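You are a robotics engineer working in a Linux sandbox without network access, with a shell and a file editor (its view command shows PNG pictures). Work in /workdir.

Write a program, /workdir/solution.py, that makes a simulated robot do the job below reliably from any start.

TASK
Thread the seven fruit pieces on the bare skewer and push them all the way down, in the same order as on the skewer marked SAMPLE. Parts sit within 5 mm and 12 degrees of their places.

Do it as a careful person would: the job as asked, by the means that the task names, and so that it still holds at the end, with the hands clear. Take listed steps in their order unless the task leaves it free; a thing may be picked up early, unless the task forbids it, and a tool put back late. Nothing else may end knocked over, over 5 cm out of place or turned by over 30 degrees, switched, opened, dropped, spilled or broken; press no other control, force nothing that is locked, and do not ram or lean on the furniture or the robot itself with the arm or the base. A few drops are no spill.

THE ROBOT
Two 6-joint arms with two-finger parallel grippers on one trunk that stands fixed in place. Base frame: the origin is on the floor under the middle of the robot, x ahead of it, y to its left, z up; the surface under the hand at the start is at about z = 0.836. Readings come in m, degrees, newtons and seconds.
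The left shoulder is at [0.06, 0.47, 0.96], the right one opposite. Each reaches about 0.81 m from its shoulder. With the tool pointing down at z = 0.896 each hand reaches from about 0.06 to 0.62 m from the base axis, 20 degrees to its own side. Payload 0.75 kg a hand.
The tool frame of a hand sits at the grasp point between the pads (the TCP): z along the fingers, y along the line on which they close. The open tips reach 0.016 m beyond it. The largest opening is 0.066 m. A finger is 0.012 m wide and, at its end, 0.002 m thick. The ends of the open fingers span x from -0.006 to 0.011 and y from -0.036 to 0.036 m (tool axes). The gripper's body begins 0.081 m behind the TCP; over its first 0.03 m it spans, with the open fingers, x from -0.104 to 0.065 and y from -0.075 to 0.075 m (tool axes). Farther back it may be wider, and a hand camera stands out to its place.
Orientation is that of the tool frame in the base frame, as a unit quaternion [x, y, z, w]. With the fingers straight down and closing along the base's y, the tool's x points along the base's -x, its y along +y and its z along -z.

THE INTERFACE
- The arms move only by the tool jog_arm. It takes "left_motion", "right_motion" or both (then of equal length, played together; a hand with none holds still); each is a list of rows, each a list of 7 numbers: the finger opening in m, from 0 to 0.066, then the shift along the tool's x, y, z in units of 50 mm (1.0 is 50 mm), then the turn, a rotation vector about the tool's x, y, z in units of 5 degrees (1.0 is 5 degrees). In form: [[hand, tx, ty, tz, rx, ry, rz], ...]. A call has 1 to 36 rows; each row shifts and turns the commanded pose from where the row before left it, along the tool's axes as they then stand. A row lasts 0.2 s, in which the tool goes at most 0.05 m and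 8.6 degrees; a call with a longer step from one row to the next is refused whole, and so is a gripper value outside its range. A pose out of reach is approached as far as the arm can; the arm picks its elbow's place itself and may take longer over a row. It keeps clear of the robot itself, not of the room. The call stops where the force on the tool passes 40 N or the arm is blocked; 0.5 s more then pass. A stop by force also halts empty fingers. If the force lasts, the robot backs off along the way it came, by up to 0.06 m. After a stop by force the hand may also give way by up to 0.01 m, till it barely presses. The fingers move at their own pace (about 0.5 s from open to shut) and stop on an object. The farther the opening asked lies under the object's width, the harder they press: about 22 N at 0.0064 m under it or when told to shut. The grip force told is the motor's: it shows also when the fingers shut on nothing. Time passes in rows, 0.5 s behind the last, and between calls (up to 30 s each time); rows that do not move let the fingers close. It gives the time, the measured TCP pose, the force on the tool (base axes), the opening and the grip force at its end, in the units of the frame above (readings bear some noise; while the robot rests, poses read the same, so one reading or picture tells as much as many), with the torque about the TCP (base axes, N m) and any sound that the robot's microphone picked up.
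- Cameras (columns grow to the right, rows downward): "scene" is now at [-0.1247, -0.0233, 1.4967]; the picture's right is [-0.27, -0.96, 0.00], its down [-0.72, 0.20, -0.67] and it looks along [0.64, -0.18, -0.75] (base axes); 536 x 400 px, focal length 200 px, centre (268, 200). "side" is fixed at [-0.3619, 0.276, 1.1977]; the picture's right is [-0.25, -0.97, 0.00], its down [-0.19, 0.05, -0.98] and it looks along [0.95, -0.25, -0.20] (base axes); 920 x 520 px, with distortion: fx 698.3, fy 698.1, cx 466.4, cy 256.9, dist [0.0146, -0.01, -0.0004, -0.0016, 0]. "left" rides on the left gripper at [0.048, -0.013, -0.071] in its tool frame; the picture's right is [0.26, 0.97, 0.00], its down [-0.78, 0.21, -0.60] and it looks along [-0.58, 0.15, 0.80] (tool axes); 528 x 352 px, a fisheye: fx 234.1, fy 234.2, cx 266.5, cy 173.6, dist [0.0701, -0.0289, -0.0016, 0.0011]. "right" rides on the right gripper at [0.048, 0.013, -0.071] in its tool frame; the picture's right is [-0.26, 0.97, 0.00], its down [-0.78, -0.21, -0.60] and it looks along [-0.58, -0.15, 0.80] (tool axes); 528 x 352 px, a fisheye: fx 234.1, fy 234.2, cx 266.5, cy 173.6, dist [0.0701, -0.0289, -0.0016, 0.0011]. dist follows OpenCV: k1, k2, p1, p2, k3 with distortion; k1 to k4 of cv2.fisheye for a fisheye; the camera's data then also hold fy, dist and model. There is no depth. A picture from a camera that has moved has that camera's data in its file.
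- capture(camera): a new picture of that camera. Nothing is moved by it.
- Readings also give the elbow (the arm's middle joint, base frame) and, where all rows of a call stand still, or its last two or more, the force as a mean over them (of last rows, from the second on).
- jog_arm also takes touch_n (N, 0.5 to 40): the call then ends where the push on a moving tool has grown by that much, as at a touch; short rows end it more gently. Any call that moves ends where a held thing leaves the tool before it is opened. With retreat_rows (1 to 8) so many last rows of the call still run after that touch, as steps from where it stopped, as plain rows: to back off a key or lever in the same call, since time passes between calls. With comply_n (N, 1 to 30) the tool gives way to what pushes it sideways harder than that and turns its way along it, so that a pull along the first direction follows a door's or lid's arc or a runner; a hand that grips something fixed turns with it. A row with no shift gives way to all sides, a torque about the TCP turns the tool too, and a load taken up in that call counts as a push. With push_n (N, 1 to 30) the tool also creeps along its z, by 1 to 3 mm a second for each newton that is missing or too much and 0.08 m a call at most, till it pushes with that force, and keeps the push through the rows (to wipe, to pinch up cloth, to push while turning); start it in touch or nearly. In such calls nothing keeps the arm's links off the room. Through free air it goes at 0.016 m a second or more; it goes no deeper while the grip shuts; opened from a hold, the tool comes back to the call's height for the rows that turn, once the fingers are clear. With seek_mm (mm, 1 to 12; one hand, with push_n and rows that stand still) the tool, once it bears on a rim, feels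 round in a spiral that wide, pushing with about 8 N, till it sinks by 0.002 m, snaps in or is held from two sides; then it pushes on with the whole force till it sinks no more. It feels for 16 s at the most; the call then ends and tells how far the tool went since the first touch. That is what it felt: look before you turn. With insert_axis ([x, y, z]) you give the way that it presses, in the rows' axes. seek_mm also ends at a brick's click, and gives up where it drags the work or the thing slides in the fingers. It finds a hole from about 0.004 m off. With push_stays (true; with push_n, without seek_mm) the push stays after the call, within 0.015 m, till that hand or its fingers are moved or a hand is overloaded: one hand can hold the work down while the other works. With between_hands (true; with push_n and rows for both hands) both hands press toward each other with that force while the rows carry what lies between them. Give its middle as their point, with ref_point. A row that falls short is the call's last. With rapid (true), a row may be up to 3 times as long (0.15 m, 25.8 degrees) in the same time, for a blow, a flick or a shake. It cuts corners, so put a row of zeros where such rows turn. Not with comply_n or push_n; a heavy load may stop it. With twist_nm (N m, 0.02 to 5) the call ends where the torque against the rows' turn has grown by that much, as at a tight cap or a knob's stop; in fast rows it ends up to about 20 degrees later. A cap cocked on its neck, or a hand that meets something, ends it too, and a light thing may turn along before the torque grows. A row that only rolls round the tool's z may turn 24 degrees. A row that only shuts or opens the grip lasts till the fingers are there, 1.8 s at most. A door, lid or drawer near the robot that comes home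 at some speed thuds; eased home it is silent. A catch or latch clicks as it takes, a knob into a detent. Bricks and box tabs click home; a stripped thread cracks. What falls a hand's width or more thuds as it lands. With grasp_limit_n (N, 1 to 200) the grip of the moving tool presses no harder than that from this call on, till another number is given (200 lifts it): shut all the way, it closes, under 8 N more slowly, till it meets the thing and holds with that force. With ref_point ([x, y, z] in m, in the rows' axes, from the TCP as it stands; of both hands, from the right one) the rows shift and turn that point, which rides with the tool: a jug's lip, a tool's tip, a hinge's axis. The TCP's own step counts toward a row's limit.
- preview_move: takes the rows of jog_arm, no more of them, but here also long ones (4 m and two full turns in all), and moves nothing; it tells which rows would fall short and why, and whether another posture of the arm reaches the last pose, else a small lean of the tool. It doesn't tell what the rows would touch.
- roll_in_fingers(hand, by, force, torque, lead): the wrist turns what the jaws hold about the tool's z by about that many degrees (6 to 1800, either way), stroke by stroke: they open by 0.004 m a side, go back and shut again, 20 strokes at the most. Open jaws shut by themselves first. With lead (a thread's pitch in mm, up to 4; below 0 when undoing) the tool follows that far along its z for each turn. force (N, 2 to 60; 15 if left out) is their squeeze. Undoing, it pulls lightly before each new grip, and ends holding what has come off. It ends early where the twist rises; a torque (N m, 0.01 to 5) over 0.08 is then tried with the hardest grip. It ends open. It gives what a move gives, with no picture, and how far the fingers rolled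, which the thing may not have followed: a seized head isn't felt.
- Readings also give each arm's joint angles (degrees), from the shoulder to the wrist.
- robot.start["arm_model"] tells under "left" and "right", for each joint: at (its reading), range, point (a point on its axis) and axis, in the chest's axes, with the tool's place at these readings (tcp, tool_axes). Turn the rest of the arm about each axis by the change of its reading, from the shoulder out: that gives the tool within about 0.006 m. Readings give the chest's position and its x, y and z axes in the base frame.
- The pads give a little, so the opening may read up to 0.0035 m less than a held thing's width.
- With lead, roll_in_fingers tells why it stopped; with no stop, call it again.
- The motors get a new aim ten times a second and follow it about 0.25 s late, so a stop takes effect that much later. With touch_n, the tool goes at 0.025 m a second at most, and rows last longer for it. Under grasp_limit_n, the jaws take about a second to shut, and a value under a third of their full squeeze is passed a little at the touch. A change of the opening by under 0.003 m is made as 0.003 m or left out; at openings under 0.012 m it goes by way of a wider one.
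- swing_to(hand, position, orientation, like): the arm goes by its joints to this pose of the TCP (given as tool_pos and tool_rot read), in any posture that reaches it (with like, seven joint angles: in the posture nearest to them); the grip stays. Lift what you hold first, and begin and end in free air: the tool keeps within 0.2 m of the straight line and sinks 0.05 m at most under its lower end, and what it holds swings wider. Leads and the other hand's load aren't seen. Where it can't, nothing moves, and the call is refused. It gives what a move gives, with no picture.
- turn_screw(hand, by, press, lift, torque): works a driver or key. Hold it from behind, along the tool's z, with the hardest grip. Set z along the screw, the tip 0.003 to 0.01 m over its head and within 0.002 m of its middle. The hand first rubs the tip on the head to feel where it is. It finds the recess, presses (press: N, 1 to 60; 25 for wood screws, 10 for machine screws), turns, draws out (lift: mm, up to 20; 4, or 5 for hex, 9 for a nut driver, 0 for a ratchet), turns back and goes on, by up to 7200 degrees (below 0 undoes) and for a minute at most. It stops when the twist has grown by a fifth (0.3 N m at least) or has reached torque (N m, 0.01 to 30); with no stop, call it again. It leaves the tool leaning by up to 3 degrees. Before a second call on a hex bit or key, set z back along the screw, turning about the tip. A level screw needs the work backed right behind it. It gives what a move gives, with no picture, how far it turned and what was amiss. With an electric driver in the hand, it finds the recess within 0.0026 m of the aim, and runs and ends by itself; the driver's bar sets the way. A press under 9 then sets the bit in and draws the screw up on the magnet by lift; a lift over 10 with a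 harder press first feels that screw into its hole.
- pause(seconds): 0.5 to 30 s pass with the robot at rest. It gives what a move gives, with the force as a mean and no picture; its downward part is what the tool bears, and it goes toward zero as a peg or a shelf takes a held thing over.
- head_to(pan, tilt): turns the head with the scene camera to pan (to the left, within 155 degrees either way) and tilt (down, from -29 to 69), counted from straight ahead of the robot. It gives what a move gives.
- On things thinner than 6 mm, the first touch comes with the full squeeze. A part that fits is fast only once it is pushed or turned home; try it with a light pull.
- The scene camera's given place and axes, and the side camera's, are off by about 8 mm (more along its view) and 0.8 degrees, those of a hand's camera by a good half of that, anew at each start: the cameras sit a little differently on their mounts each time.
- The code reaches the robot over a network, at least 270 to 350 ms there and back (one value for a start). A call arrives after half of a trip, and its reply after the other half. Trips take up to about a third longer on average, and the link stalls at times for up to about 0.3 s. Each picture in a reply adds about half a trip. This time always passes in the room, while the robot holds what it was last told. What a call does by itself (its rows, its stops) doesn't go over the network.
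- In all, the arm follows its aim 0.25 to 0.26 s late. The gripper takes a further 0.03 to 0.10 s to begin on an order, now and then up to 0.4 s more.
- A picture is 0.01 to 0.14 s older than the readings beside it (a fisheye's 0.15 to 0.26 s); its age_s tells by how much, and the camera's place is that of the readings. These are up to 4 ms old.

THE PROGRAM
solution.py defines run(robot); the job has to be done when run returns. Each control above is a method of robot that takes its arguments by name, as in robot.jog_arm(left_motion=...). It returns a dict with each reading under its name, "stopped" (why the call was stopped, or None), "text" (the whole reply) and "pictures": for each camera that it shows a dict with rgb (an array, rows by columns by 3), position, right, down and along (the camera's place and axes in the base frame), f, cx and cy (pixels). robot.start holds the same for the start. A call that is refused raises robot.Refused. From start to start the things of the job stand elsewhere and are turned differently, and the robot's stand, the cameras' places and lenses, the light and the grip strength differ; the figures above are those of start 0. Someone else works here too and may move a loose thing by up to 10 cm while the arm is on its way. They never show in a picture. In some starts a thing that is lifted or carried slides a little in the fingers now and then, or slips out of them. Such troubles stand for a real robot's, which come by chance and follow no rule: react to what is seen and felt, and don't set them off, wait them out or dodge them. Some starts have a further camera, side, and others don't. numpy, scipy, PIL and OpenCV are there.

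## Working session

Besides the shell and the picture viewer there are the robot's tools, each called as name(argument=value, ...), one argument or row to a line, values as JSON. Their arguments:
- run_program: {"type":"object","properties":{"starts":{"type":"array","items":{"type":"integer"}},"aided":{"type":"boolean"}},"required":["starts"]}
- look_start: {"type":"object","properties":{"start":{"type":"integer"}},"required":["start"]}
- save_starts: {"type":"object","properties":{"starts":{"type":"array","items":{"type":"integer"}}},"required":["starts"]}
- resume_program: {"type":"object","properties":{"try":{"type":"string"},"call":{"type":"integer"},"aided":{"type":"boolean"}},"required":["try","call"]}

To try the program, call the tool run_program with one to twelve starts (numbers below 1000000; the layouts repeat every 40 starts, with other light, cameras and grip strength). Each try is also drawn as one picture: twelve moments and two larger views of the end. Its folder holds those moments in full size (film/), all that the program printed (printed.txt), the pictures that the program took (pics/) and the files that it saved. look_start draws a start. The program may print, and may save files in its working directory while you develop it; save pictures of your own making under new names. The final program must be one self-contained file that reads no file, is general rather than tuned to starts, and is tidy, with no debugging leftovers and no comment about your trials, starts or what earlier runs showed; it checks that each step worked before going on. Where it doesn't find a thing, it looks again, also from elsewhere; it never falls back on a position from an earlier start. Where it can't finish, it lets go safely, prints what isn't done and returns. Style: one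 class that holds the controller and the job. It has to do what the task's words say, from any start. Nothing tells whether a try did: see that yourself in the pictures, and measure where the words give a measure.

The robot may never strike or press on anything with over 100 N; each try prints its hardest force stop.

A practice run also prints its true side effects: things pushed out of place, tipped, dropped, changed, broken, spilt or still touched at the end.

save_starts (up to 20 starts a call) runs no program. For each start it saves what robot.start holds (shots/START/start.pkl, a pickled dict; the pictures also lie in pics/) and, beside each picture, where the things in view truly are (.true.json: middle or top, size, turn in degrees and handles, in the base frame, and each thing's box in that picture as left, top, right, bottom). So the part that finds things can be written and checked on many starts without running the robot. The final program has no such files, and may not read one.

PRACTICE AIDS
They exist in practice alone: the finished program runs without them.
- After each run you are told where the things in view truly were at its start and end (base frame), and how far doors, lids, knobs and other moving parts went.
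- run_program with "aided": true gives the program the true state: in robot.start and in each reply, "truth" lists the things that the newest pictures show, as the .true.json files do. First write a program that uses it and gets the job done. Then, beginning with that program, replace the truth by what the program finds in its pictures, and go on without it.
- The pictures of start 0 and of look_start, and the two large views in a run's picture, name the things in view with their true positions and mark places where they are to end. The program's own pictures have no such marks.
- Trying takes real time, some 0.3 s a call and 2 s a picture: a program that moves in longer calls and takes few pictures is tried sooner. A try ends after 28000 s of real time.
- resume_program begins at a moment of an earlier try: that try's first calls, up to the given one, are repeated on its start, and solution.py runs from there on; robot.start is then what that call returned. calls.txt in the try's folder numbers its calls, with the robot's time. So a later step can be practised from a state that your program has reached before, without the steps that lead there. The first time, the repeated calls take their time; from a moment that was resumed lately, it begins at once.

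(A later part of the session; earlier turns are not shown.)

```bash
cd /workdir/dev; cat p5_job.py
```

```text
    # ------------------------------------------------------------------ taking and laying down

    @staticmethod
    def upright_lean(hole):
        """The tool's lean at which a hole that runs this way in tool axes stands upright."""
        return (np.arctan2(hole[..., 0], hole[..., 2]) + 1.17) % np.pi - 1.17

    @staticmethod
    def misfit(closing, grips):
        """The angle between a closing line, in a piece's axes, and the nearest of its grips."""
        turn = (np.arctan2(closing[..., 1], closing[..., 0]) + np.pi / grips) % (2 * np.pi / grips) - np.pi / grips
        return np.arccos(np.minimum(np.cos(turn) * np.hypot(closing[..., 0], closing[..., 1]), 1))

    def skewer_poses(self, leans, point, heights, opening):
        """For each lean, the best axes with which the right hand takes `point` down the skewer, and their cost."""
        turn = np.radians(np.arange(-75, 76, 3))[:, None]
        axes = self.tool_axes(self.heading_to("right", self.skewer.centre) + turn, leans)
        foot = self.skewer.centre * [1, 1, 0] - axes @ point
        cost = self.unease("right", foot, axes, heights, opening, [self.skewer]) + turn ** 2
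        return axes[cost.argmin(0), np.arange(len(leans))], cost.min(0)

    def threading_poses(self):
        """The right hand's best axes over the skewer for each lean, and their cost."""
        axes, cost = self.skewer_poses(THREADING_LEANS, HOLD_POINT, [TIP_Z - 0.045, TIP_Z, TIP_Z + 0.03], 0.04)
        return axes, np.minimum(cost + np.square((THREADING_LEANS - 0.66) / 0.35), 99)

    @staticmethod
    def threading_cost(lean, costs, tolerance):
        """The cost of each threading pose for a piece whose hole is upright at this lean."""
        tilt = np.abs(np.subtract.outer(lean, THREADING_LEANS))
        return np.where(tilt < tolerance, costs + np.square(tilt / 0.04), 99)

    def plan_grasp(self, piece, former=None):
        """The best grasp: one in which the right hand can thread the piece, else one to lay it down better."""
        fruit = FRUITS[piece.kind]
        axes = self.tool_axes(*np.radians(np.mgrid[-180:180:2, -4:53:4].reshape(2, -1)))
        closing, lean = axes[:, :, 1] @ piece.axes, self.upright_lean(piece.axes[:, 2] @ axes)
        direct = self.threading_cost(lean, self.threading_poses()[1], 0.11).min(-1)
        direct += np.square(self.misfit(closing, fruit.grips) / 0.15)
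        left_over = np.maximum(np.abs(lean - 0.4) - 0.45, 0)
        relay = 9 + np.square(self.misfit(closing, max(fruit.grips, 4)) / 0.2) + 4 * left_over + 12 * (left_over > 0.72)
        relay += 3 * (self.misfit(closing, fruit.grips) > np.pi / 4)
        by_faces = 24 + np.square(np.arccos(np.minimum(np.abs(closing[:, 2]), 1)) / 0.2)
        relay = np.minimum(relay + np.square(lean - 0.4), by_faces)
        opening = min(fruit.width + 0.02, WIDE_OPEN)

        # Beside the board, a finger that comes down over its edge has to stay higher.
        tips = piece.centre + np.multiply.outer([-0.5, 0.5], (opening + 0.004) * axes[:, :, 1]) - self.board.centre
        over = (np.abs(tips @ self.board.axes)[..., :2] < BOARD_SIZE / 2 + 0.012).all(-1).any(0)
        rise = over * np.clip(BOARD_Z + 0.008 - piece.centre[2], 0, 0.005)
        tcp = piece.centre + np.outer(rise, UP) - axes @ HOLD_POINT
        grasps = []
        for hand, cost in (("right", np.minimum(direct, relay)), ("left", relay)):
            cost = cost + 300 * rise
            if former:
                cost += 3 * (hand != former.hand) + np.minimum(30 * (3 - np.einsum("pij,ij->p", axes, former.axes)), 3)
            elif piece.tries:
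                cost += 2 * piece.tries * np.sin(axes.reshape(-1, 9) @ self.random.normal(0, 1.5, 9))
            near = np.flatnonzero(cost < 40)
            cost = cost[near] + self.unease(hand, tcp[near], axes[near], [0, 0.05], opening, [piece])
            if np.isfinite(cost).any():
                best = near[cost.argmin()]
                grasps.append(Record(hand=hand, tcp=tcp[best], axes=axes[best], opening=opening, cost=cost.min()))
        if not grasps:
            self.far_x += np.clip(piece.centre[0] + 0.015 - self.far_x, 0, 0.01)
            raise self.Setback(f"no way to grasp the {piece.kind}")
        return min(grasps, key=lambda grasp: grasp.cost)

    def strike_off(self, view, piece):
        """Puts the list of pieces right from a picture that does not show this one in its place."""
        self.forget(piece)
        self.decoys.append(piece)
        self.plan_search(piece.centre)
        for kind in {piece.kind, self.identify(view, piece.centre)} & set(self.order[self.threaded:]):
            self.note_pieces(view, kind)
        raise self.Setback(f"no {piece.kind} where one was seen")

    def examine(self, view, piece, spread, leeway):
        """Finds how a piece lies; if it does not fit well where it was expected, also farther off."""
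        self.track_domes(view)
        found = self.fit_lying(view, piece.kind, piece.centre, spread, leeway)
        if found.quality < 1:
            farther = self.fit_lying(view, piece.kind, found.centre, 0.009, 0.008)
            found = farther if farther.quality > found.quality + 0.08 else found
        if found.quality < NEAR_QUALITY[piece.kind] or abs(found.centre[2] - LYING_Z) > 0.025:
            self.strike_off(view, piece)
        piece.centre, piece.axes, piece.quality = found.centre, found.axes, found.quality

    def confirm(self, piece):
        """Has a close look at a piece; a likely one that leaves doubt gets more looks from other sides."""
        for afresh in (False, True, True):
            view = self.view_table(piece.centre, 0.15, afresh)
            self.examine(view, piece, 0.006, 0.005)
            if self.genuine(view, piece):
                return
            if piece.quality < 0.62 or self.identify(view, piece.centre) != piece.kind:
                break
        self.strike_off(view, piece)

    def approach(self, piece):
        """Brings the open fingers round a piece, looking again at each stage; gives the grasp."""
        self.confirm(piece)
        grasp = self.plan_grasp(piece)
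        for _ in range(4):
            self.park(OTHER[grasp.hand])
            self.travel(grasp.hand, grasp.tcp + 0.03 * UP, grasp.axes, grasp.opening)
            self.examine(self.look(grasp.hand), piece, 0.004, 0.0025)
            former, grasp = grasp, self.plan_grasp(piece, grasp)
            if grasp.hand == former.hand and np.trace(former.axes.T @ grasp.axes) > 2.96:
                break
        else:
            raise self.Setback(f"the pictures disagree on how the {piece.kind} lies")
        self.settle(grasp.hand, grasp.tcp + THICKNESS * UP, grasp.axes)
        for attempt in range(3):
            self.glide(grasp.hand, -THICKNESS * UP, 0.005)
            view = self.look(grasp.hand)
            found = self.fit_near(view, piece.kind, piece.centre, piece.axes, 0.002, 0.04)
            if found.quality > NEAR_QUALITY[piece.kind]:
                grasp.tcp = grasp.tcp + found.centre - piece.centre
                piece.centre, piece.axes = found.centre, found.axes
            miss = grasp.tcp - view.tcp
            if np.linalg.norm(miss @ view.tool * [1, 0.5, 0.7]) < 0.0022 + 0.0013 * attempt:
                return grasp
            blocked = (self.pose(grasp.hand)[0] - self.goal_pose(grasp.hand)[0] - 0.8 * miss)[2] > 0.016
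            if blocked or np.linalg.norm(miss) > 0.012:
                break
            self.glide(grasp.hand, THICKNESS * UP)
            self.correct(grasp.hand, 0.8 * miss)
        raise self.Setback(f"the fingers did not get round the {piece.kind}")

    def pick_up(self, piece):
        """Grasps and lifts a piece, and checks how it sits in the fingers."""
        try:
            grasp = self.approach(piece)
            if not 0.014 < self.set_fingers(grasp.hand, 0) < 0.038:
                self.set_fingers(grasp.hand, grasp.opening)
                raise self.Setback(f"the fingers did not close on the {piece.kind}")
        except self.Setback:
            piece.tries += 1
            raise
        self.forget(piece)
        tcp, tool = self.pose(grasp.hand)
        self.arm[grasp.hand].holds = Record(kind=piece.kind, centre=(piece.centre - tcp) @ tool * [1, 0, 1],
                                            axes=tool.T @ piece.axes, tries=piece.tries, chances=3)
        self.glide(grasp.hand, 0.045 * UP)
        self.check_hold(self.look(grasp.hand), 0.07)

    def check_hold(self, view, turn=0.04):
        """Measures how a piece sits in the fingers; gives it as it stands in the room."""
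        held = self.arm[view.hand].holds
        found = self.fit_near(view, held.kind, view.tcp + view.tool @ held.centre, view.tool @ held.axes, 0.002, turn)
        if found.quality < NEAR_QUALITY[held.kind]:
            held.chances -= 1
            raise self.Setback(f"the {held.kind} is not seen in the fingers")
        held.centre, held.axes = (found.centre - view.tcp) @ view.tool, view.tool.T @ found.axes
        return found

    def plan_laying(self, hand):
        """Where and how to lay the held piece on the board, so that the right hand can take it well."""
        held = self.arm[hand].holds
        spots = np.mgrid[-0.066:0.067:0.022, -0.07:0.071:0.028, 0.011:1].reshape(3, -1).T
        spots = (self.board.centre + spots @ self.board.axes.T)[:, None]
        heading = np.radians(np.arange(-90, 121, 7.5))
        by_faces = abs(held.axes[1, 2]) > 0.7
        grips = FRUITS[held.kind].grips
        if by_faces or (grips == 2 and self.misfit(held.axes[1], grips) > np.pi / 4):
            quarters = [1, 3]
        else:
            quarters = [0, 2] if grips == 2 else [0, 1, 2, 3]
        again = 99
        for quarter in quarters:
            axes = self.tool_axes(heading + quarter * np.pi / 2, 0.7)
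            again = np.minimum(again, self.unease("right", spots - axes @ HOLD_POINT, axes, [0, 0.05], 0.055))
        wanted = 0.4 if by_faces else self.upright_lean(held.axes[:, 2])
        leans = np.clip(wanted, -0.1, 0.87) + np.radians([0, -7, 7, -14, 14, 21, 28])
        axes = self.tool_axes(heading, leans[:, None, None])
        cost = self.unease(hand, spots - axes @ held.centre, axes, [0, 0.05], 0.055) + again
        cost += np.abs(leans - wanted)[:, None, None] * 12 + self.random.normal(0, 0.1 + 0.5 * held.tries, cost.shape)
        cost += np.square((spots - self.board.centre) / 0.08).sum(-1)
        for piece in self.pieces:
            cost += np.square(np.minimum(np.linalg.norm(spots - piece.centre, axis=-1) - 0.055, 0) / 0.008)
        if not np.isfinite(cost).any():
            raise self.Setback(f"no place to lay the {held.kind} down")
        lean, spot, turn = np.unravel_index(cost.argmin(), cost.shape)
        return spots[spot, 0], axes[lean, 0, turn]

    def lay_down(self, hand):
        """Lays the held piece on the board and lists it there."""
        arm = self.arm[hand]
        self.park(OTHER[hand])
        spot, axes = self.plan_laying(hand)
        self.travel(hand, spot + 0.03 * UP - axes @ arm.holds.centre, axes)
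        self.settle(hand, spot + 0.012 * UP - axes @ arm.holds.centre, axes)
        tcp, tool = self.pose(hand)
        centre = tcp + tool @ arm.holds.centre
        drop = self.corners(arm.holds.kind, centre, tool @ arm.holds.axes)[:, 2].min() - BOARD_Z
        self.glide(hand, -drop * UP, 0.004)
        self.set_fingers(hand, self.state[hand + "_grip_width"] + 0.022)
        self.pieces.insert(0, Record(kind=arm.holds.kind, centre=np.r_[centre[:2], spot[2]], tries=arm.holds.tries))
        arm.holds = None
        self.glide(hand, 0.045 * UP)

    # ------------------------------------------------------------------ threading

    def threading_axes(self):
        """The right hand's axes for threading what it holds, or None if the piece sits badly."""
        held = self.arm["right"].holds
        lean = self.upright_lean(held.axes[:, 2])
        off_centre = self.tool_axes(0, lean) @ (held.centre - HOLD_POINT)
        if held.chances <= 0 or abs(off_centre[0]) > 0.006 or abs(off_centre[2]) > 0.008:
            return None
        if self.misfit(held.axes[1], FRUITS[held.kind].grips) > 0.3 or abs(held.axes[1, 2]) > 0.14:
            return None
        axes, costs = self.threading_poses()
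        costs = self.threading_cost(lean, costs, 0.15)
        return axes[costs.argmin()] if costs.min() < 99 else None

    def stand_by(self, poses, *how):
        """Takes the left camera to a view that leaves the right hand room for these poses."""
        self.arm["right"].claims = self.solve("right", *poses)
        try:
            self.move_camera("left", *how)
        finally:
            self.arm["right"].claims = []

    def watch_domes(self, poses):
        """Has the left camera see from afar where the skewers stand; tells whether one was moved."""
        self.stand_by(poses, self.skewer.centre + 0.04 * UP, 0, 0.5, 0.36)
        return self.track_domes(self.look("left"))

    def see_held_piece(self):
        """The piece in the right hand as each camera sees it: the pictures and the fits."""
        right = self.look("right")
        piece = self.check_hold(right)
        left = self.look("left")
        aside = self.fit_near(left, piece.kind, piece.centre + self.find_fingers(left, right), piece.axes, 0.002, 0.03)
        return [right, left], [piece, aside]

    def sight_shaft(self, views, fits):
        """The skewer's plane in each picture, found below the piece."""
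        planes = []
        for view, piece in zip(views, fits):
            outline = self.outline(view, piece.kind, piece.centre, piece.axes)
            cv2.fillConvexPoly(view.free, outline, 0)
            cv2.polylines(view.free, [outline], True, 0, 5)
            normal, quality = self.find_shaft(view, self.skewer.filled_to + 0.004, 0.014)
            if quality < SHAFT_QUALITY:
                raise self.Setback(f"the {view.hand} camera does not see the skewer")
            planes.append((normal, normal @ view.origin))
        return planes

    @staticmethod
    def aim_error(planes, fits):
        """The level shift that brings the lower mouth of the piece's hole into both planes."""
        misses = [level - normal @ (piece.centre - HALF_HEIGHT * piece.axes[:, 2] * np.sign(piece.axes[2, 2]))
                  for (normal, level), piece in zip(planes, fits)]
        return np.r_[np.linalg.solve([normal[:2] for normal, _ in planes], misses), 0]

    def hover(self, axes):
        """Brings the held piece over the tip, and the left camera to its side."""
        self.park("left")
        for _ in range(3):
            place = np.r_[self.skewer.centre[:2], TIP_Z + 0.036] - axes @ self.arm["right"].holds.centre
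            poses = place - np.outer([0.04, 0.085], UP), axes[None]
            self.travel("right", place, axes)
            if not self.watch_domes(poses):
                break
            axes = self.threading_axes()
            if axes is None:
                raise self.Setback("the skewer was moved")
        across = np.arctan2(-axes[0, 1], axes[1, 1]) - np.pi / 2 - self.heading_to("left", self.skewer.centre)
        self.stand_by(poses, self.skewer.centre + 0.18 * UP, 0.5 * across, 0.8, 0.19)
        return axes

    def line_up(self, axes):
        """Steers the held piece's hole over the tip with both cameras; gives the piece and the skewer's planes."""
        held = self.arm["right"].holds
        self.settle("right", np.r_[self.skewer.centre[:2], TIP_Z + 0.02] - axes @ held.centre, axes)
        for attempt in range(8):
            views, fits = self.see_held_piece()
            planes = self.sight_shaft(views, fits)
            shift = self.aim_error(planes, fits)
            self.skewer.centre[:2] = (fits[0].centre + shift)[:2]
            if abs(fits[0].axes[2, 2]) < np.cos(0.2):
                raise self.Setback(f"the {held.kind} turned in the fingers")
            shift[2] = TIP_Z + 0.02 - fits[0].centre[2]
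            size = np.linalg.norm(shift * [1, 1, 0.1])
            if size < 0.001 + 0.0001 * attempt:
                return fits[0], planes
            self.correct("right", shift * (1 - 0.0004 / size))
        raise self.Setback("the hole could not be brought over the tip")

    def slide_on(self, depth, planes, tolerance):
        """Lowers the held piece and checks that it has stayed in the skewer's line."""
        self.glide("right", -depth * UP, 0.0035)
        fits = self.see_held_piece()[1]
        self.unpushed = fits[0] if np.linalg.norm(self.aim_error(planes, fits)) < tolerance else None
        if self.unpushed is None:
            raise self.Setback("the tip missed the hole")
        return self.unpushed

    def thread(self, axes):
        """Slips the held piece onto the skewer and lets go."""
        self.arm["right"].holds.chances -= 1
        piece, planes = self.line_up(self.hover(axes))
        piece = self.slide_on(piece.centre[2] - TIP_Z, planes, 0.0035)
        if abs(piece.axes[2, 2]) < np.cos(0.25):
            self.unpushed = None
            raise self.Setback(f"the tip turned the {piece.kind} in the fingers")
        piece = self.slide_on(piece.centre[2] - TIP_Z + 0.036, planes, 0.008)
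        for _ in range(2):
            if piece.centre[2] > TIP_Z - 0.02:
                piece = self.slide_on(0.007, planes, 0.008)
        self.arm["right"].holds = None
        self.set_fingers("right", self.state["right_grip_width"] + 0.022)
        self.rise_clear("right")

    def straddle(self, piece, seat):
        """Brings the fingers over the threaded piece, astride the skewer; gives the line to push along."""
        heights = np.linspace(seat, TIP_Z + 0.03, 8)
        axes, cost = self.skewer_poses(PUSH_LEANS, PUSH_POINT, heights, PUSH_OPENING)
        axes = axes[(cost + 10 * np.abs(PUSH_LEANS - PUSH_LEANS[0])).argmin()]
        foot = (self.skewer.centre + 0.002 * axes[:, 2]) * [1, 1, 0] - axes @ PUSH_POINT
        moved = self.watch_domes((foot + np.outer(heights[::2] + 0.03, UP), axes[None]))
        self.travel("right", foot + (TIP_Z + 0.027) * UP, axes, PUSH_OPENING)
        if moved or self.track_domes(self.look("left")):
            raise self.Setback("the skewer was moved")
        self.settle("right", foot + (TIP_Z + 0.012) * UP, axes)
        centre = np.r_[self.skewer.centre[:2], piece.centre[2]]
        for _ in range(3):
            view = self.look("right")
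            found = self.fit_near(view, piece.kind, centre, piece.axes, 0.005, 0.08)
            if found.quality > NEAR_QUALITY[piece.kind]:
                centre = found.centre
            line = centre[:2] + 0.002 * self.unit(axes[:2, 2])
            miss = line - (view.tcp + view.tool @ PUSH_POINT)[:2]
            if np.linalg.norm(miss) < 0.003:
                break
            self.correct("right", np.r_[miss, 0])
        return line

    def push_down(self):
        """Slides the threaded piece down till it sits on the last one."""
        piece, seat = self.unpushed, self.skewer.filled_to + THICKNESS
        line = self.straddle(piece, seat)

        def pusher():
            tcp, tool = self.pose("right")
            return tcp + tool @ PUSH_POINT

        heights = [pusher()[2]]
        for _ in range(18):
            drift = np.clip(0.6 * (line - pusher()[:2]), -0.002, 0.002)
            self.glide("right", np.r_[drift, -np.clip(heights[-1] - seat - 0.001, 0.003, 0.028)], 0.007)
            heights.append(pusher()[2])
            stalled = len(heights) > 3 and heights[-3] - heights[-1] < 0.0025 and heights[-1] < seat + 0.006
            if stalled or (self.pose("right")[0] - self.goal_pose("right")[0])[2] > 0.022:
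                break
        caught = self.state["right_grasp_force"] > 1.5
        self.leave_skewer(caught)
        if caught or heights[-1] > seat + 0.006:
            raise self.Setback(f"the {piece.kind} did not go cleanly all the way down")
        self.unpushed = None
        if heights[-1] < seat - THICKNESS / 2:
            self.plan_search(self.skewer.centre)
            raise self.Setback(f"the {piece.kind} is not on the skewer")
        self.threaded += 1
        self.far_x = self.board.centre[0] + FREE_DEPTH
        self.skewer.filled_to = seat

    def leave_skewer(self, caught):
        """Lifts the fingers off the piece and opens them; if they are caught on it, they open first."""
        lag = (self.pose("right")[0] - self.goal_pose("right")[0])[2]
        self.glide("right", (lag + (0.002 if caught else 0.015)) * UP)
        self.set_fingers("right", 0.04)
        self.rise_clear("right")

    def rise_clear(self, hand):
        """Lifts a hand straight off the skewer or the table."""
        tcp = self.goal_pose(hand)[0]
        if self.skewer is not None and np.linalg.norm((tcp - self.skewer.centre)[:2]) < 0.04:
            rise = TIP_Z + 0.04 - tcp[2]
        else:
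            rise = BOARD_Z + 0.06 - tcp[2]
        if rise > 0.005:
            self.glide(hand, rise * UP, 0.012)

    # ------------------------------------------------------------------ the job

    def recover(self):
        """After a setback: lets go of a threaded piece, notes a lost one, and brings the hands into the clear."""
        for hand, arm in self.arm.items():
            if arm.holds and (self.unpushed or self.set_fingers(hand, 0) < 0.012):
                tcp, tool = self.pose(hand)
                lost = Record(kind=arm.holds.kind, centre=tcp + tool @ arm.holds.centre, axes=tool @ arm.holds.axes)
                arm.holds = None
                self.set_fingers(hand, 0.05)
                self.plan_search(tcp)
                if not self.unpushed and np.linalg.norm((lost.centre - self.skewer.centre)[:2]) < 0.012:
                    lost.centre[2] = min(lost.centre[2], TIP_Z - 0.01)
                    self.unpushed = lost
            self.rise_clear(hand)
        for hand, arm in self.arm.items():
            if not arm.in_step:
                self.park(hand)
                if not arm.in_step:
                    self.get_in_step(hand)

    def step(self):
        """Does the next thing that the state of the job calls for."""
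        if self.order is None:
            self.survey()
        elif self.unpushed:
            self.push_down()
        elif self.arm["left"].holds:
            self.lay_down("left")
        elif self.arm["right"].holds:
            axes = self.threading_axes()
            if axes is None:
                self.lay_down("right")
            else:
                self.thread(axes)
        else:
            kind = self.order[self.threaded]
            known = sorted((piece for piece in self.pieces if piece.kind == kind), key=lambda piece: piece.tries)
            if known and known[0].tries < self.random.integers(4, 12):
                self.pick_up(known[0])
            else:
                self.search_table(kind)

    def check_stack(self):
        if not any(self.view_stack(self.skewer) == self.order for _ in range(3)):
            print("The pictures do not confirm that the skewer is filled like the sample.")

    def let_go(self, hand):
        """Leaves the hand empty and out of the way."""
        if self.arm[hand].holds:
            self.lay_down(hand)
        self.park(hand)

    def attempt(self, action, *arguments):
        """Runs an action, after recovering from the last setback if there was one; tells whether it worked."""
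        try:
            if self.shaken:
                self.shaken = False
                self.recover()
            action(*arguments)
        except (self.Setback, self.robot.Refused, np.linalg.LinAlgError) as setback:
            print(f"Setback: {setback}.")
            self.shaken = True
        return not self.shaken

    def work(self):
        """Does the whole job, and leaves both hands empty and clear."""
        self.attempt(self.rise_from_start)
        for _ in range(MOST_STEPS):
            self.attempt(self.step)
            if self.threaded == COUNT:
                self.attempt(self.check_stack)
                break
        for hand in HANDS:
            any(self.attempt(self.let_go, hand) for _ in range(3))
        if self.threaded == COUNT:
            print("All seven pieces are on the skewer and pushed down.")
        else:
            print(f"Not done: only {self.threaded} of {COUNT} pieces are on the skewer and pushed down.")
```

```bash
cd /workdir/dev; cat p2_vision.py p3_pieces.py | head -450
```

```text
    # ------------------------------------------------------------------ pictures

    def look(self, hand):
        """A new picture of a hand's camera, with the pose from which it was taken."""
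        picture = self.robot.capture(camera=hand)["pictures"][hand]
        view = Record(hand=hand, reading=self.joints(hand) - self.arm[hand].offset,
                      opening=self.state[hand + "_grip_width"], rgb=np.asarray(picture["rgb"], np.float32),
                      focal=np.array([picture["f"], picture["fy"]]), middle=np.array([picture["cx"], picture["cy"]]),
                      dist=picture["dist"])
        return self.develop(view)

    def move_camera(self, hand, *how):
        """Takes the empty hand to where it has a target in view; `how` is as for `vantage`."""
        vantage = self.vantage(hand, *how)
        if np.isinf(vantage.cost):
            raise self.Setback(f"no clear view for the {hand} camera")
        self.travel(hand, vantage.tcp, vantage.axes, WIDE_OPEN)

    def glance(self, hand, *how):
        self.move_camera(hand, *how)
        return self.look(hand)

    def view_table(self, place, distance, afresh):
        """A picture of a place on the table: by the right hand if it can, or afresh from any side."""
        angles = self.random.uniform([-1.1, -0.1], [1.1, 0.5]) if afresh else (self.random.normal(0, 0.25), 0.4)
        how = place, *angles, distance
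        bias = {"left": 0 if afresh else 2, "right": 0}
        hand = min(HANDS, key=lambda name: self.vantage(name, *how, alone=True).cost + bias[name])
        self.park(OTHER[hand])
        return self.glance(hand, *how)

    def develop(self, view):
        """Places the camera, and turns the picture into lightness and two colour channels."""
        arm = self.arm[view.hand]
        view.tcp, view.tool = self.links(view.hand, view.reading + arm.offset)[2:]
        view.origin, view.axes = view.tcp + view.tool @ arm.eye, view.tool @ arm.eye_axes
        red, green, blue = np.log(cv2.GaussianBlur(view.rgb, (0, 0), 0.7) + 8).transpose(2, 0, 1)
        view.shades = np.dstack([(red + green + blue) / 3, red - green, (red + green) / 2 - blue])
        view.shades -= arm.tint.astype(np.float32)
        rows, columns = np.indices(red.shape)
        free = (np.hypot(columns - view.middle[0], rows - view.middle[1]) < 256).astype(np.uint8)
        for side in (1, -1):
            corners = (np.vstack([FINGER_EDGE, FINGER_BACK]) + [0, view.opening / 2, 0]) * [1, side, 1]
            rim = np.linspace(corners, np.roll(corners, -1, 0), 6, axis=1).reshape(-1, 3)
            cv2.fillPoly(free, [self.project(view, view.tcp + rim @ view.tool.T).round().astype(np.int32)], 0)
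        view.free = cv2.erode(free, np.ones((5, 5), np.uint8)).astype(np.float32)
        return view

    @staticmethod
    def lens(view, points):
        """Pixels of points that are given in the camera's axes."""
        aside = np.hypot(points[..., 0], points[..., 1]) + 1e-9
        angle = np.arctan2(aside, points[..., 2])
        bent = angle * np.polyval([*view.dist[::-1], 1], np.minimum(angle ** 2, 2))
        return points[..., :2] * (bent / aside)[..., None] * view.focal + view.middle

    def project(self, view, points):
        return self.lens(view, (points - view.origin) @ view.axes)

    @staticmethod
    def pick(image, pixels):
        """The image's values at any array of pixels; zero outside it."""
        flat = pixels.reshape(-1, 2).astype(np.float32)
        padded = np.vstack([flat, np.zeros((1024 - len(flat) % 1024, 2), np.float32)])
        values = cv2.remap(image, padded.reshape(-1, 1024, 2), None, cv2.INTER_LINEAR)
        return values.reshape(len(padded), -1)[:len(flat)].reshape(pixels.shape[:-1] + image.shape[2:])

    def search(self, score, start, spread, rounds=12, count=120):
        """The numbers that score best, by drawing ever closer round the best ones so far."""
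        best, centre, cover = np.array(start, float), np.array(start, float), np.diag(np.square(spread))
        for _ in range(rounds):
            trials = centre + self.random.standard_normal((count, len(centre))) @ np.linalg.cholesky(cover).T
            trials[0] = best
            scores = score(trials)
            elite = trials[np.argsort(-scores)[:count // 7]]
            cover = 0.3 * cover + 0.7 * (elite - centre).T @ (elite - centre) / len(elite)
            best, centre = elite[0], elite.mean(0)
        return best, scores.max()

    @staticmethod
    def finger_outline(counts):
        """Points along the three edges of a finger's end, with so many on each."""
        return [start + np.linspace(0.1, 0.9, count)[:, None] * (end - start)
                for start, end, count in zip(FINGER_EDGE, FINGER_EDGE[1:], counts)]

    def find_fingers(self, view, other):
        """How far off its reckoned place the hand that took `other` shows in a picture; masks its fingers."""
        brightness, colour = view.rgb.max(2), np.hypot(view.shades[..., 1], view.shades[..., 2])
        masks = np.dstack([(brightness < most) & (colour < tinge) for most, tinge in FINGER_SHADES]).astype(np.float32)
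        lower, end, upper = self.finger_outline((10, 8, 24))
        edges = lower, end, upper[:8]
        outward = np.vstack([self.unit(np.cross(edge[-1] - edge[0], [0, 1, 0])) + 0 * edge for edge in edges])
        side = np.sign((view.origin - other.tcp) @ other.tool[:, 1])
        rims = np.vstack(edges) + [0, other.opening / 2, 0] + np.multiply.outer([0.0025, -0.0025], outward)
        rims = other.tcp + rims * [1, side, 1] @ other.tool.T
        plane = np.linalg.svd([other.tcp - view.origin])[2][1:]
        shifts = np.mgrid[-0.03:0.03:0.0005, -0.03:0.03:0.0005].reshape(2, -1).T @ plane
        pixels = self.project(view, rims[:, None] + shifts[:, None])
        inside, outside = self.pick(cv2.GaussianBlur(masks, (0, 0), 1), pixels)
        scores = (inside * (1 - outside)).mean(1) - 0.1 * np.square(shifts / 0.025).sum(1, keepdims=True)
        if scores.max() < 0.5:
            raise self.Setback(f"the {view.hand} camera does not see the other hand's fingers")
        shift, shade = np.unravel_index(scores.argmax(), scores.shape)
        view.free *= 1 - cv2.dilate(masks[..., shade], np.ones((3, 3), np.uint8))
        return shifts[shift]

    def calibrate(self, views):
        """Finds where a camera sits on its hand from the fingers, which are dark in all its views."""
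        view = views[0]
        arm = self.arm[view.hand]
        brightest = np.max([v.rgb.mean(2) for v in views], 0)
        edge = np.vstack(self.finger_outline((10, 6, 14)))
        edge = (edge + [0, view.opening / 2, 0]) * np.array([[1, 1, 1], [1, -1, 1]])[:, None]
        pixels = self.lens(view, (edge - arm.eye) @ arm.eye_axes)
        along = self.unit(np.concatenate([np.gradient(part, axis=1) for part in np.split(pixels, [10, 16], 1)], 1))
        outward = along[..., ::-1] * np.array([[-1, 1], [1, -1]])[:, None]
        found = np.zeros(6)
        for blur, ceiling, shift, turn in ((5, 120, 0.005, 1e-4), (2, 150, 0.001, 0.004), (0.8, 255, 0.0004, 0.003)):
            image = cv2.GaussianBlur(np.minimum(brightest, ceiling), (0, 0), blur)

            def contrast(trials):
                axes = arm.eye_axes @ Rotation.from_rotvec(trials[:, 3:]).as_matrix()
                at = self.lens(view, (edge - arm.eye - trials[:, None, None, :3]) @ axes[:, None])
                step = self.pick(image, at + 1.2 * blur * outward) - self.pick(image, at - 1.2 * blur * outward)
                return step.mean((1, 2)) - 0.1 * np.square(trials / ([0.005] * 3 + [0.006] * 3)).sum(1)

            found, quality = self.search(contrast, found, [shift] * 3 + [turn] * 3, 16, 200)
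        if quality < 25:
            raise self.Setback(f"the {view.hand} camera does not make out its fingers")
        arm.eye, arm.eye_axes = arm.eye + found[:3], arm.eye_axes @ Rotation.from_rotvec(found[3:]).as_matrix()
        pale = np.vstack([v.shades[(v.rgb.max(2) < 247) & (v.shades[..., 0] > 5) & (v.free > 0), 1:] for v in views])
        counts, edges, _ = np.histogram2d(*pale.T, bins=np.linspace(-0.2, 0.2, 41))
        likely = np.exp(-0.5 * np.square((edges[1:] - 0.005) / 0.07))
        white = np.unravel_index((gaussian_filter(counts, 1.0) * np.outer(likely, likely)).argmax(), counts.shape)
        arm.tint = np.r_[0, edges[list(white)] + 0.005]
        return [self.develop(view) for view in views]

    # ------------------------------------------------------------------ finding fruit

    @staticmethod
    def likeness(shades, kind, darkest=4.2):
        """How much each pixel has the colour of a fruit, from 0 to 1; a banana is lighter than `darkest`."""
        colour = FRUITS[kind].colour
        strength = np.linalg.norm(colour)
        along = shades[..., 1:] @ (colour / strength ** 2)
        across = shades[..., 1:] @ (colour[::-1] * [1, -1] / strength)
        like = np.exp(-0.5 * (across / (0.04 + 0.14 * strength * np.abs(along))) ** 2)
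        like *= np.clip((along - 0.25) / 0.5, 0, 1) * np.clip(shades[..., 0] - 2.9, 0, 1)
        if kind == "banana":
            like *= np.clip(2.6 - along, 0, 1) * np.clip((shades[..., 0] - darkest) / (4.7 - darkest), 0, 1)
        return like.astype(np.float32)

    def identify(self, view, centre, spread=0.007):
        """The kind of fruit whose colour a place has, going by its most colourful pixels."""
        pixels = self.project(view, centre + spread * self.random.uniform(-1, 1, (150, 3)))
        shades = self.pick(view.shades, pixels)[self.pick(view.free, pixels) > 0.9]
        shades = shades[shades[:, 0] > 3.9]
        if len(shades) < 30:
            return None
        light, red, yellow = np.median(shades[np.argsort(np.hypot(*shades[:, 1:].T))[len(shades) // 2:]], 0)
        if red > 0.15 + 0.3 * yellow:
            return "watermelon"
        if red < -0.04 - 0.1 * yellow and yellow > 0.08:
            return "honeydew"
        return "pineapple" if yellow > np.interp(light, [4.8, 5.45], [0.62, 0.33]) else "banana"

    def corners(self, kind, centres, axes):
        """The corners of pieces (upper ring, lower ring), then the two mouths of the hole."""
        ring = FRUITS[kind].outline
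        local = np.c_[np.vstack([ring, ring, np.zeros((2, 2))]),
                      np.r_[[1] * len(ring), [-1] * len(ring), 1, -1] * HALF_HEIGHT]
        return centres[..., None, :] + local @ np.swapaxes(axes, -1, -2)

    def outline(self, view, kind, centre, axes):
        return cv2.convexHull(self.project(view, self.corners(kind, centre, axes)).round().astype(np.int32))

    def match(self, view, layers, kind, centres, axes, reach):
        """How well poses of a piece explain a picture: by its outline, its edges and its hole."""
        ring = FRUITS[kind].outline
        count, i = len(ring), np.arange(len(ring))
        following = (i + 1) % count
        pixels = self.project(view, self.corners(kind, centres, axes))
        eye = np.einsum("pi,pij->pj", view.origin - centres, axes)
        normals = (ring[following] - ring)[:, ::-1] * [1, -1]
        normals = self.unit(normals)
        facing = np.c_[eye[:, :2] @ normals.T - (normals * ring).sum(1), eye[:, 2:] * [1, -1] - HALF_HEIGHT]
        facing *= 0.02 * view.focal[0] / np.square(eye).sum(1, keepdims=True)
        on_left = facing[:, np.r_[[count] * count, [count + 1] * count, (i - 1) % count]]
        on_right = facing[:, np.r_[i, i, i]]
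        rim = (on_left > 0).astype(int) - (on_right > 0)
        inner = np.clip(np.minimum(on_left, on_right) / (2.5 * reach) - 0.3, 0, 1)
        inner *= np.arange(3 * count) < (2 * count if count > 4 else 3 * count)
        pose, edge = np.nonzero((rim != 0) | (inner > 0))
        rim = rim[pose, edge]
        start = pixels[pose, np.r_[i, count + following, count + i][edge]]
        run = pixels[pose, np.r_[following, count + i, i][edge]] - start
        length = np.linalg.norm(run, axis=1)
        outward = (reach * run[:, ::-1] * [-1, 1] * (np.where(rim, rim, 1) / (length + 1e-6))[:, None])[:, None]
        shares = np.linspace(0.12, 0.88, 6) if count < 8 else np.array([0.17, 0.5, 0.83])
        spots = start[:, None] + shares[:, None] * run[:, None]
        inside, outside = self.pick(layers, np.stack([spots - outward, spots + outward])).transpose(0, 3, 1, 2)
        contrast = np.sqrt(np.einsum("c...,c->...", np.square(inside[:3] - outside[:3]), [1, 4, 1.5]))
        contrast /= contrast + 0.25
        worth = np.where(rim[:, None], contrast * (0.3 + 0.7 * inside[3]) + 0.5 * (inside[3] - outside[3]),
                         0.6 * (contrast - 0.15) * np.minimum(inside[3], outside[3]) * inner[pose, edge, None])
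        free = np.minimum(inside[4], outside[4])
        worth = (free * worth + (1 - free) * 0.3 * np.abs(rim)[:, None]).mean(1)
        outline = np.bincount(pose, worth * length) / np.bincount(pose, np.abs(rim) * length)

        upper = eye[:, 2:] > 0
        mouth = np.where(upper, pixels[:, -2], pixels[:, -1])
        rims = np.where(upper[..., None], pixels[:, :count], pixels[:, count:-2])[:, ::max(1, count // 8)]
        around = mouth[:, None] + 0.5 * ((rims + np.roll(rims, 1, 1)) / 2 - mouth[:, None])
        around, mouth = self.pick(layers, around), self.pick(layers, mouth)
        depth = np.maximum(np.sort(around[..., 0], 1)[:, :2].mean(1) - mouth[:, 0], 0) * mouth[:, 4]
        return outline + 0.3 * depth / (depth + 0.5)

    def layers(self, view, like, blur):
        """A picture as `match` takes it: its shades, the likeness, and where no finger hides it."""
        layers = np.dstack([view.shades, like, view.free])
        return cv2.GaussianBlur(layers, (0, 0), blur) if blur > 0.3 else layers

    def learn_colour(self, view, kind, centre, axes):
        """Likeness by the colours inside and around a piece's outline in this very picture."""
        inside = np.zeros(view.free.shape, np.uint8)
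        cv2.fillConvexPoly(inside, self.outline(view, kind, centre, axes), 1)
        outside = cv2.dilate(inside, np.ones((29, 29), np.uint8)) - cv2.dilate(inside, np.ones((9, 9), np.uint8))
        cells = np.clip((view.shades - [2.5, -0.6, -0.3]) / [0.14, 0.045, 0.08], 0, [23, 47, 31]).astype(int)
        cells = np.ravel_multi_index(tuple(cells.transpose(2, 0, 1)), (24, 48, 32))
        shares = []
        for region in (cv2.erode(inside, np.ones((3, 3), np.uint8)), outside):
            counts = np.bincount(cells[region * view.free > 0], minlength=24 * 48 * 32)
            shares.append(gaussian_filter(counts.reshape(24, 48, 32) / (counts.sum() + 1), 1.0).ravel())
        return ((shares[0] + 2e-5) / (shares[0] + shares[1] + 3e-5)).astype(np.float32)[cells]

    def refine(self, view, layers, kind, centre, axes, reach, size, doubt, rounds):
        """Improves a pose. `doubt(centres, axes)` is what speaks against poses beforehand."""
        ahead = self.unit(centre - view.origin)
        across = self.unit(np.cross(ahead, view.axes[:, 1]))
        basis = np.array([across, np.cross(ahead, across), ahead])

        def poses(trials):
            return centre + trials[..., :3] @ basis, Rotation.from_rotvec(trials[..., 3:]).as_matrix() @ axes

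        def score(trials):
            tried = poses(trials)
            return self.match(view, layers, kind, *tried, reach) - doubt(*tried)

        found, quality = self.search(score, np.zeros(6), size * np.array([1, 1, 2.5, 70, 70, 70]), rounds)
        centre, axes = poses(found)
        return Record(kind=kind, centre=centre, axes=axes, quality=quality)

    def fit(self, view, kind, like, centres, axes, doubt, seeds):
        """The pose of a piece that explains a picture best, starting from many rough ones."""
        pixel = np.linalg.norm(centres.mean(0) - view.origin) / view.focal[0]
        reach = max(1.3, 0.0018 / pixel)
        coarse, fine = self.layers(view, like, 0.6 * reach), self.layers(view, like, 0)
        scores = self.match(view, coarse, kind, centres, axes, reach) - doubt(centres, axes)
        fits = []
        for _ in range(seeds):
            best = scores.argmax()
            fits.append(self.refine(view, coarse, kind, centres[best], axes[best], reach, 0.002, doubt, 7))
            alike = np.abs(np.einsum("pij,ij->pj", axes, axes[best]))[:, [0, 2]].min(1) > 0.85
            scores[alike & (np.linalg.norm(centres - centres[best], axis=1) < 0.008)] = -9
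        fits = sorted(fits, key=lambda found: -found.quality)[:1 + seeds // 2]
        fits = [self.refine(view, fine, kind, f.centre, f.axes, 1.3, 0.0009, doubt, 9) for f in fits]
        best = max(fits, key=lambda found: found.quality)
        like = 0.15 * like + 0.85 * self.learn_colour(view, kind, best.centre, best.axes)
        return self.refine(view, self.layers(view, like, 0), kind, best.centre, best.axes, 1.1, 0.0005, doubt, 14)

    def lying_axes(self, count):
        """Random ways for a piece to lie: mostly flat, but also tilted or on its side."""
        draw = self.random
        tilt = np.radians(draw.choice([0, 0, 0, 0, 12, 22, 35, 55, 75, 90], count) + draw.normal(0, 3, count))
        return (self.spin(2, draw.uniform(0, 2 * np.pi, count)) @ self.spin(0, tilt)
                @ self.spin(2, draw.uniform(0, 2 * np.pi, count)))

    @staticmethod
    def lying_doubt(height, leeway):
        """What speaks against a piece lying tilted, or off this height."""
        def doubt(centres, axes):
            tilt = np.arccos(np.minimum(np.abs(axes[:, 2, 2]), 1))
            return 0.012 * np.square((centres[:, 2] - height) / leeway) + 0.05 * tilt ** 2 / (tilt ** 2 + 0.04)
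        return doubt

    def fit_near(self, view, kind, centre, axes, shift, turn):
        """Fits a piece whose pose is known to within `shift` and `turn`, unless the picture clearly says no."""
        def doubt(centres, tried):
            angles = np.maximum(3 - np.einsum("pij,ij->p", tried, axes), 0)
            off = np.square((centres - centre) / shift).sum(1) + angles / turn ** 2
            return 0.012 * np.minimum(off, 12 + off / 12)

        changes = self.random.normal(0, 1, (3000, 6)) * self.random.choice([0.6, 2.2], (3000, 1))
        turns = Rotation.from_rotvec(turn * changes[:, 3:]).as_matrix()
        like = np.maximum(self.likeness(view.shades, kind, 3.2), 0.9 * self.learn_colour(view, kind, centre, axes))
        return self.fit(view, kind, like, centre + shift * changes[:, :3], turns @ axes, doubt, 5)

    def fit_lying(self, view, kind, centre, spread, leeway):
        """Fits a piece that lies about there, turned any way; `leeway` is for its height."""
        centres = centre + self.random.normal(0, 1, (8000, 3)) * [spread, spread, 0.003]
        return self.fit(view, kind, self.likeness(view.shades, kind, 3.2), centres, self.lying_axes(8000),
                        self.lying_doubt(centre[2], leeway), 14)

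    def hole_depth(self, view, mouths, axes, shade):
        """How much darker each place is than an even face round it that is within `shade` of white."""
        ring = 0.58 * np.c_[ROUND, 0 * ROUND[:, 0]][::2] @ axes.T
        ring = self.pick(view.shades[..., 0], self.project(view, mouths[:, None] + ring))
        darkest = self.pick(cv2.erode(view.shades[..., 0], np.ones((2, 2))), self.project(view, mouths))
        white = np.percentile(view.shades[view.free > 0, 0], 97)
        return (ring.min(1) > white - shade) * (ring.min(1) - darkest - 0.5 * np.ptp(ring, axis=1))

    def genuine(self, view, piece):
        """Whether a fit has its kind's colour; a banana, being so plain, also has to show its hole."""
        if self.identify(view, piece.centre) != piece.kind:
            return False
        hole = piece.axes[:, 2]
        mouth = piece.centre + HALF_HEIGHT * hole * np.sign(hole @ (view.origin - piece.centre))
        mouths = mouth + self.random.normal(0, 0.0012, (30, 3))
        return piece.kind != "banana" or self.hole_depth(view, mouths, piece.axes, 0.4).max() > 0.04

    def spot_pieces(self, view, kind):
        """All that might be a piece of this kind on the table, in one picture."""
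        far_y = self.board.centre[1] + FREE_WIDTH
        grid = np.mgrid[0.22:self.far_x + 0.03:0.0015, -0.55:far_y:0.0015, LYING_Z:1].reshape(3, -1).T
        grid = grid[np.linalg.norm(grid - view.origin, axis=1) < 1.9 * (view.origin[2] - LYING_Z) + 0.03]
        grid = grid[self.pick(cv2.erode(view.free, np.ones((9, 9))), self.project(view, grid)) > 0.9]
        like = self.likeness(view.shades, kind)
        if kind == "banana":
            grid = grid[self.hole_depth(view, grid + HALF_HEIGHT * UP, np.eye(3), 0.5) > 0.05]
            grid = np.repeat(grid, 6, 0) + self.random.normal(0, [0.0025, 0.0025, 0], (6 * len(grid), 3))
        else:
            grid = grid[self.pick(cv2.GaussianBlur(like, (0, 0), 3), self.project(view, grid)) > 0.25]
        for post in self.posts(skip=self.pieces):
            away = grid - view.origin
            along = np.clip(away[:, :2] @ (post[:2] - view.origin[:2]) / np.square(away[:, :2]).sum(1), 0, 1)
            away = view.origin + along[:, None] * away - post[:3]
            away[:, 2] = np.maximum(away[:, 2], 0)
            grid = grid[np.linalg.norm(away, axis=1) > post[3] * (post[3] > 0.01)]
        if len(grid) == 0:
            return []
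        centres = grid[self.random.integers(len(grid), size=min(5 * len(grid), 24000))]
        axes, doubt = self.lying_axes(len(centres)), self.lying_doubt(LYING_Z, 0.006)
        layers = self.layers(view, like, 0.8)
        scores = np.concatenate([self.match(view, layers, kind, centres[i:i + 4000], axes[i:i + 4000], 1.5)
                                 for i in range(0, len(centres), 4000)]) - doubt(centres, axes)
        found = []
        while len(found) < 5 and scores.max() > 0.1:
            seed = centres[scores.argmax()]
            apart = np.linalg.norm(centres - seed, axis=1)
            if self.identify(view, seed) == kind:
                near = np.argsort(np.where(apart < 0.01, -scores, 9))[:min(60, (apart < 0.01).sum())]
                found.append(self.fit(view, kind, like, centres[near], axes[near], doubt, 2))
            scores[apart < 0.024] = -9
        return [piece for piece in found if self.genuine(view, piece)]

    # ------------------------------------------------------------------ finding the skewers

    def spot_domes(self, view):
        """The pineapple halves in a picture: large, deep yellow and round."""
        light, red, yellow = view.shades.transpose(2, 0, 1)
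        rind = np.clip(2 * yellow / np.interp(light, [4.8, 5.45], [0.64, 0.2]) - 1.5, 0, 1) * (np.abs(red - 0.1) < 0.35)
        layers = cv2.GaussianBlur(np.dstack([rind, view.free]).astype(np.float32), (0, 0), 1.5)
        turn = np.linspace(0, 2 * np.pi, 28, endpoint=False)[:, None]

        def score(places):
            feet = np.c_[places, np.zeros(len(places))][:, None]
            ahead = self.unit(feet + DOME_Z * UP - view.origin)
            across = self.unit(np.cross(ahead, UP))
            outward = np.cos(turn) * across + np.sin(turn) * np.cross(across, ahead) - 0.2 * ahead
            level = np.hypot(outward[..., :1], outward[..., 1:2])
            radius, height = DOME_PROFILE[(np.dstack([level, outward[..., 2:]]) @ DOME_PROFILE.T).argmax(-1)].T
            rim = feet + np.dstack([outward[..., :2] / level * radius.T[..., None], height.T])
            core, inside, outside = [self.pick(layers, self.project(view, rim + step * outward))
                                     for step in (-0.03, -0.004, 0.005)]
            seen = inside[..., 1] * outside[..., 1]
            edge = (seen * (inside[..., 0] - outside[..., 0])).sum(1) / np.maximum(seen.sum(1), 20)
            return edge * (core[..., 0] * core[..., 1]).sum(1) / (core[..., 1].sum(1) + 1)

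        places = np.mgrid[0.25:0.68:0.006, -0.6:0.3:0.006].reshape(2, -1).T
        scores, found = score(places), []
        while len(found) < 3 and scores.max() > 0.25:
            xy, quality = self.search(score, places[scores.argmax()], [0.003, 0.003], 5, 60)
            found.append(Record(kind="dome", centre=np.r_[xy, DOME_Z], quality=quality))
            scores[np.linalg.norm(places - xy, axis=1) < 0.1] = 0
        return found

    def find_shaft(self, view, low, reach):
        """The plane through the camera and the skewer's bare part above `low`: its normal, and how sure."""
        foot = self.skewer.centre * [1, 1, 0]
        across = self.unit(np.cross(UP, foot - view.origin))
        heights = np.linspace(low, TIP_Z - 0.012, 60)
        seen = self.pick(view.free, self.project(view, foot + np.outer(heights, UP))) > 0.9
        if seen.sum() < 8:
            return across, 0.0
        heights = np.linspace(heights[seen].min(), heights[seen].max(), 45)
        layers = np.dstack([view.shades, view.free])
        bar = np.array([-0.0031, -0.001, 0.001, 0.0031])

        def score(trials):
            sides = trials[:, :1] + trials[:, 1:] * (heights - heights.mean())
            spots = foot + (sides[..., None] + bar)[..., None] * across + np.outer(heights, UP)[:, None]
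            values = self.pick(layers, self.project(view, spots))
            steps = np.sqrt(np.square(values[:, :, [1, 2], :3] - values[:, :, [0, 3], :3]) @ [1, 6, 2])
            steps = np.sqrt((steps / (steps + 0.2)).prod(-1))
            wood = np.exp(-0.5 * np.square((values[:, :, 1:3, 1:3].mean(2) - WOOD) / [0.09, 0.22]).sum(-1))
            free = values[..., 3].min(-1)
            return (free * steps * (0.2 + 0.8 * wood)).sum(1) / np.maximum(free.sum(1), 30) - 8 * trials[:, 1] ** 2

        trials = np.mgrid[-reach:reach:0.0005, -0.04:0.041:0.01].reshape(2, -1).T
        (side, tilt), quality = self.search(score, trials[score(trials).argmax()], [0.0004, 0.008], 6, 60)
        normal = self.unit(np.cross(UP + tilt * across, foot + side * across + heights.mean() * UP - view.origin))
        return normal, quality

    @staticmethod
    def whiteness(view):
        """How white each pixel is, from 0 to 1; overexposure takes the camera's tint away."""
        plain = np.exp(-0.5 * np.square(view.shades[..., 1:] / [0.05, 0.09]).sum(2))
        plain *= np.clip((view.shades[..., 0] - 4.5) / 0.4, 0, 1)
        return np.maximum(plain, np.clip((view.rgb.min(2) - 225) / 22, 0, 1)).astype(np.float32)

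    def spot_board(self, views):
        """The white board's middle and turn, from all these pictures together."""
        side = np.linspace(-0.8, 0.8, 9)
        rim = np.vstack([np.c_[side * 0 + end, side][:, ::order] for end in (1, -1) for order in (1, -1)])
        rim = np.c_[rim * BOARD_SIZE / 2, np.zeros(len(rim))]
        layers = [cv2.GaussianBlur(np.dstack([self.whiteness(view), view.free]), (0, 0), 2) for view in views]

        def score(trials):
            centres = np.c_[trials[:, :2], np.full(len(trials), BOARD_Z)][:, None]
            ring, total, count = rim @ self.spin(2, -trials[:, 2]), 0, 20
            for view, image in zip(views, layers):
                core, inside, outside = [self.pick(image, self.project(view, centres + share * ring))
                                         for share in (0.5, 0.9, 1.1)]
                seen = inside[..., 1] * outside[..., 1]
                total += (seen * (inside[..., 0] - outside[..., 0] + 0.5 * core[..., 0])).sum(1)
                count += seen.sum(1)
            return total / count

        trials = np.mgrid[0.33:0.62:0.01, -0.15:0.3:0.01, 0:1].reshape(3, -1).T
        found, quality = self.search(score, trials[score(trials).argmax()], [0.006, 0.006, 0.1], 8, 70)
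        if quality < BOARD_QUALITY:
            raise self.Setback("the board was not found")
        return Record(centre=np.r_[found[:2], BOARD_Z], axes=self.spin(2, found[2]))
```

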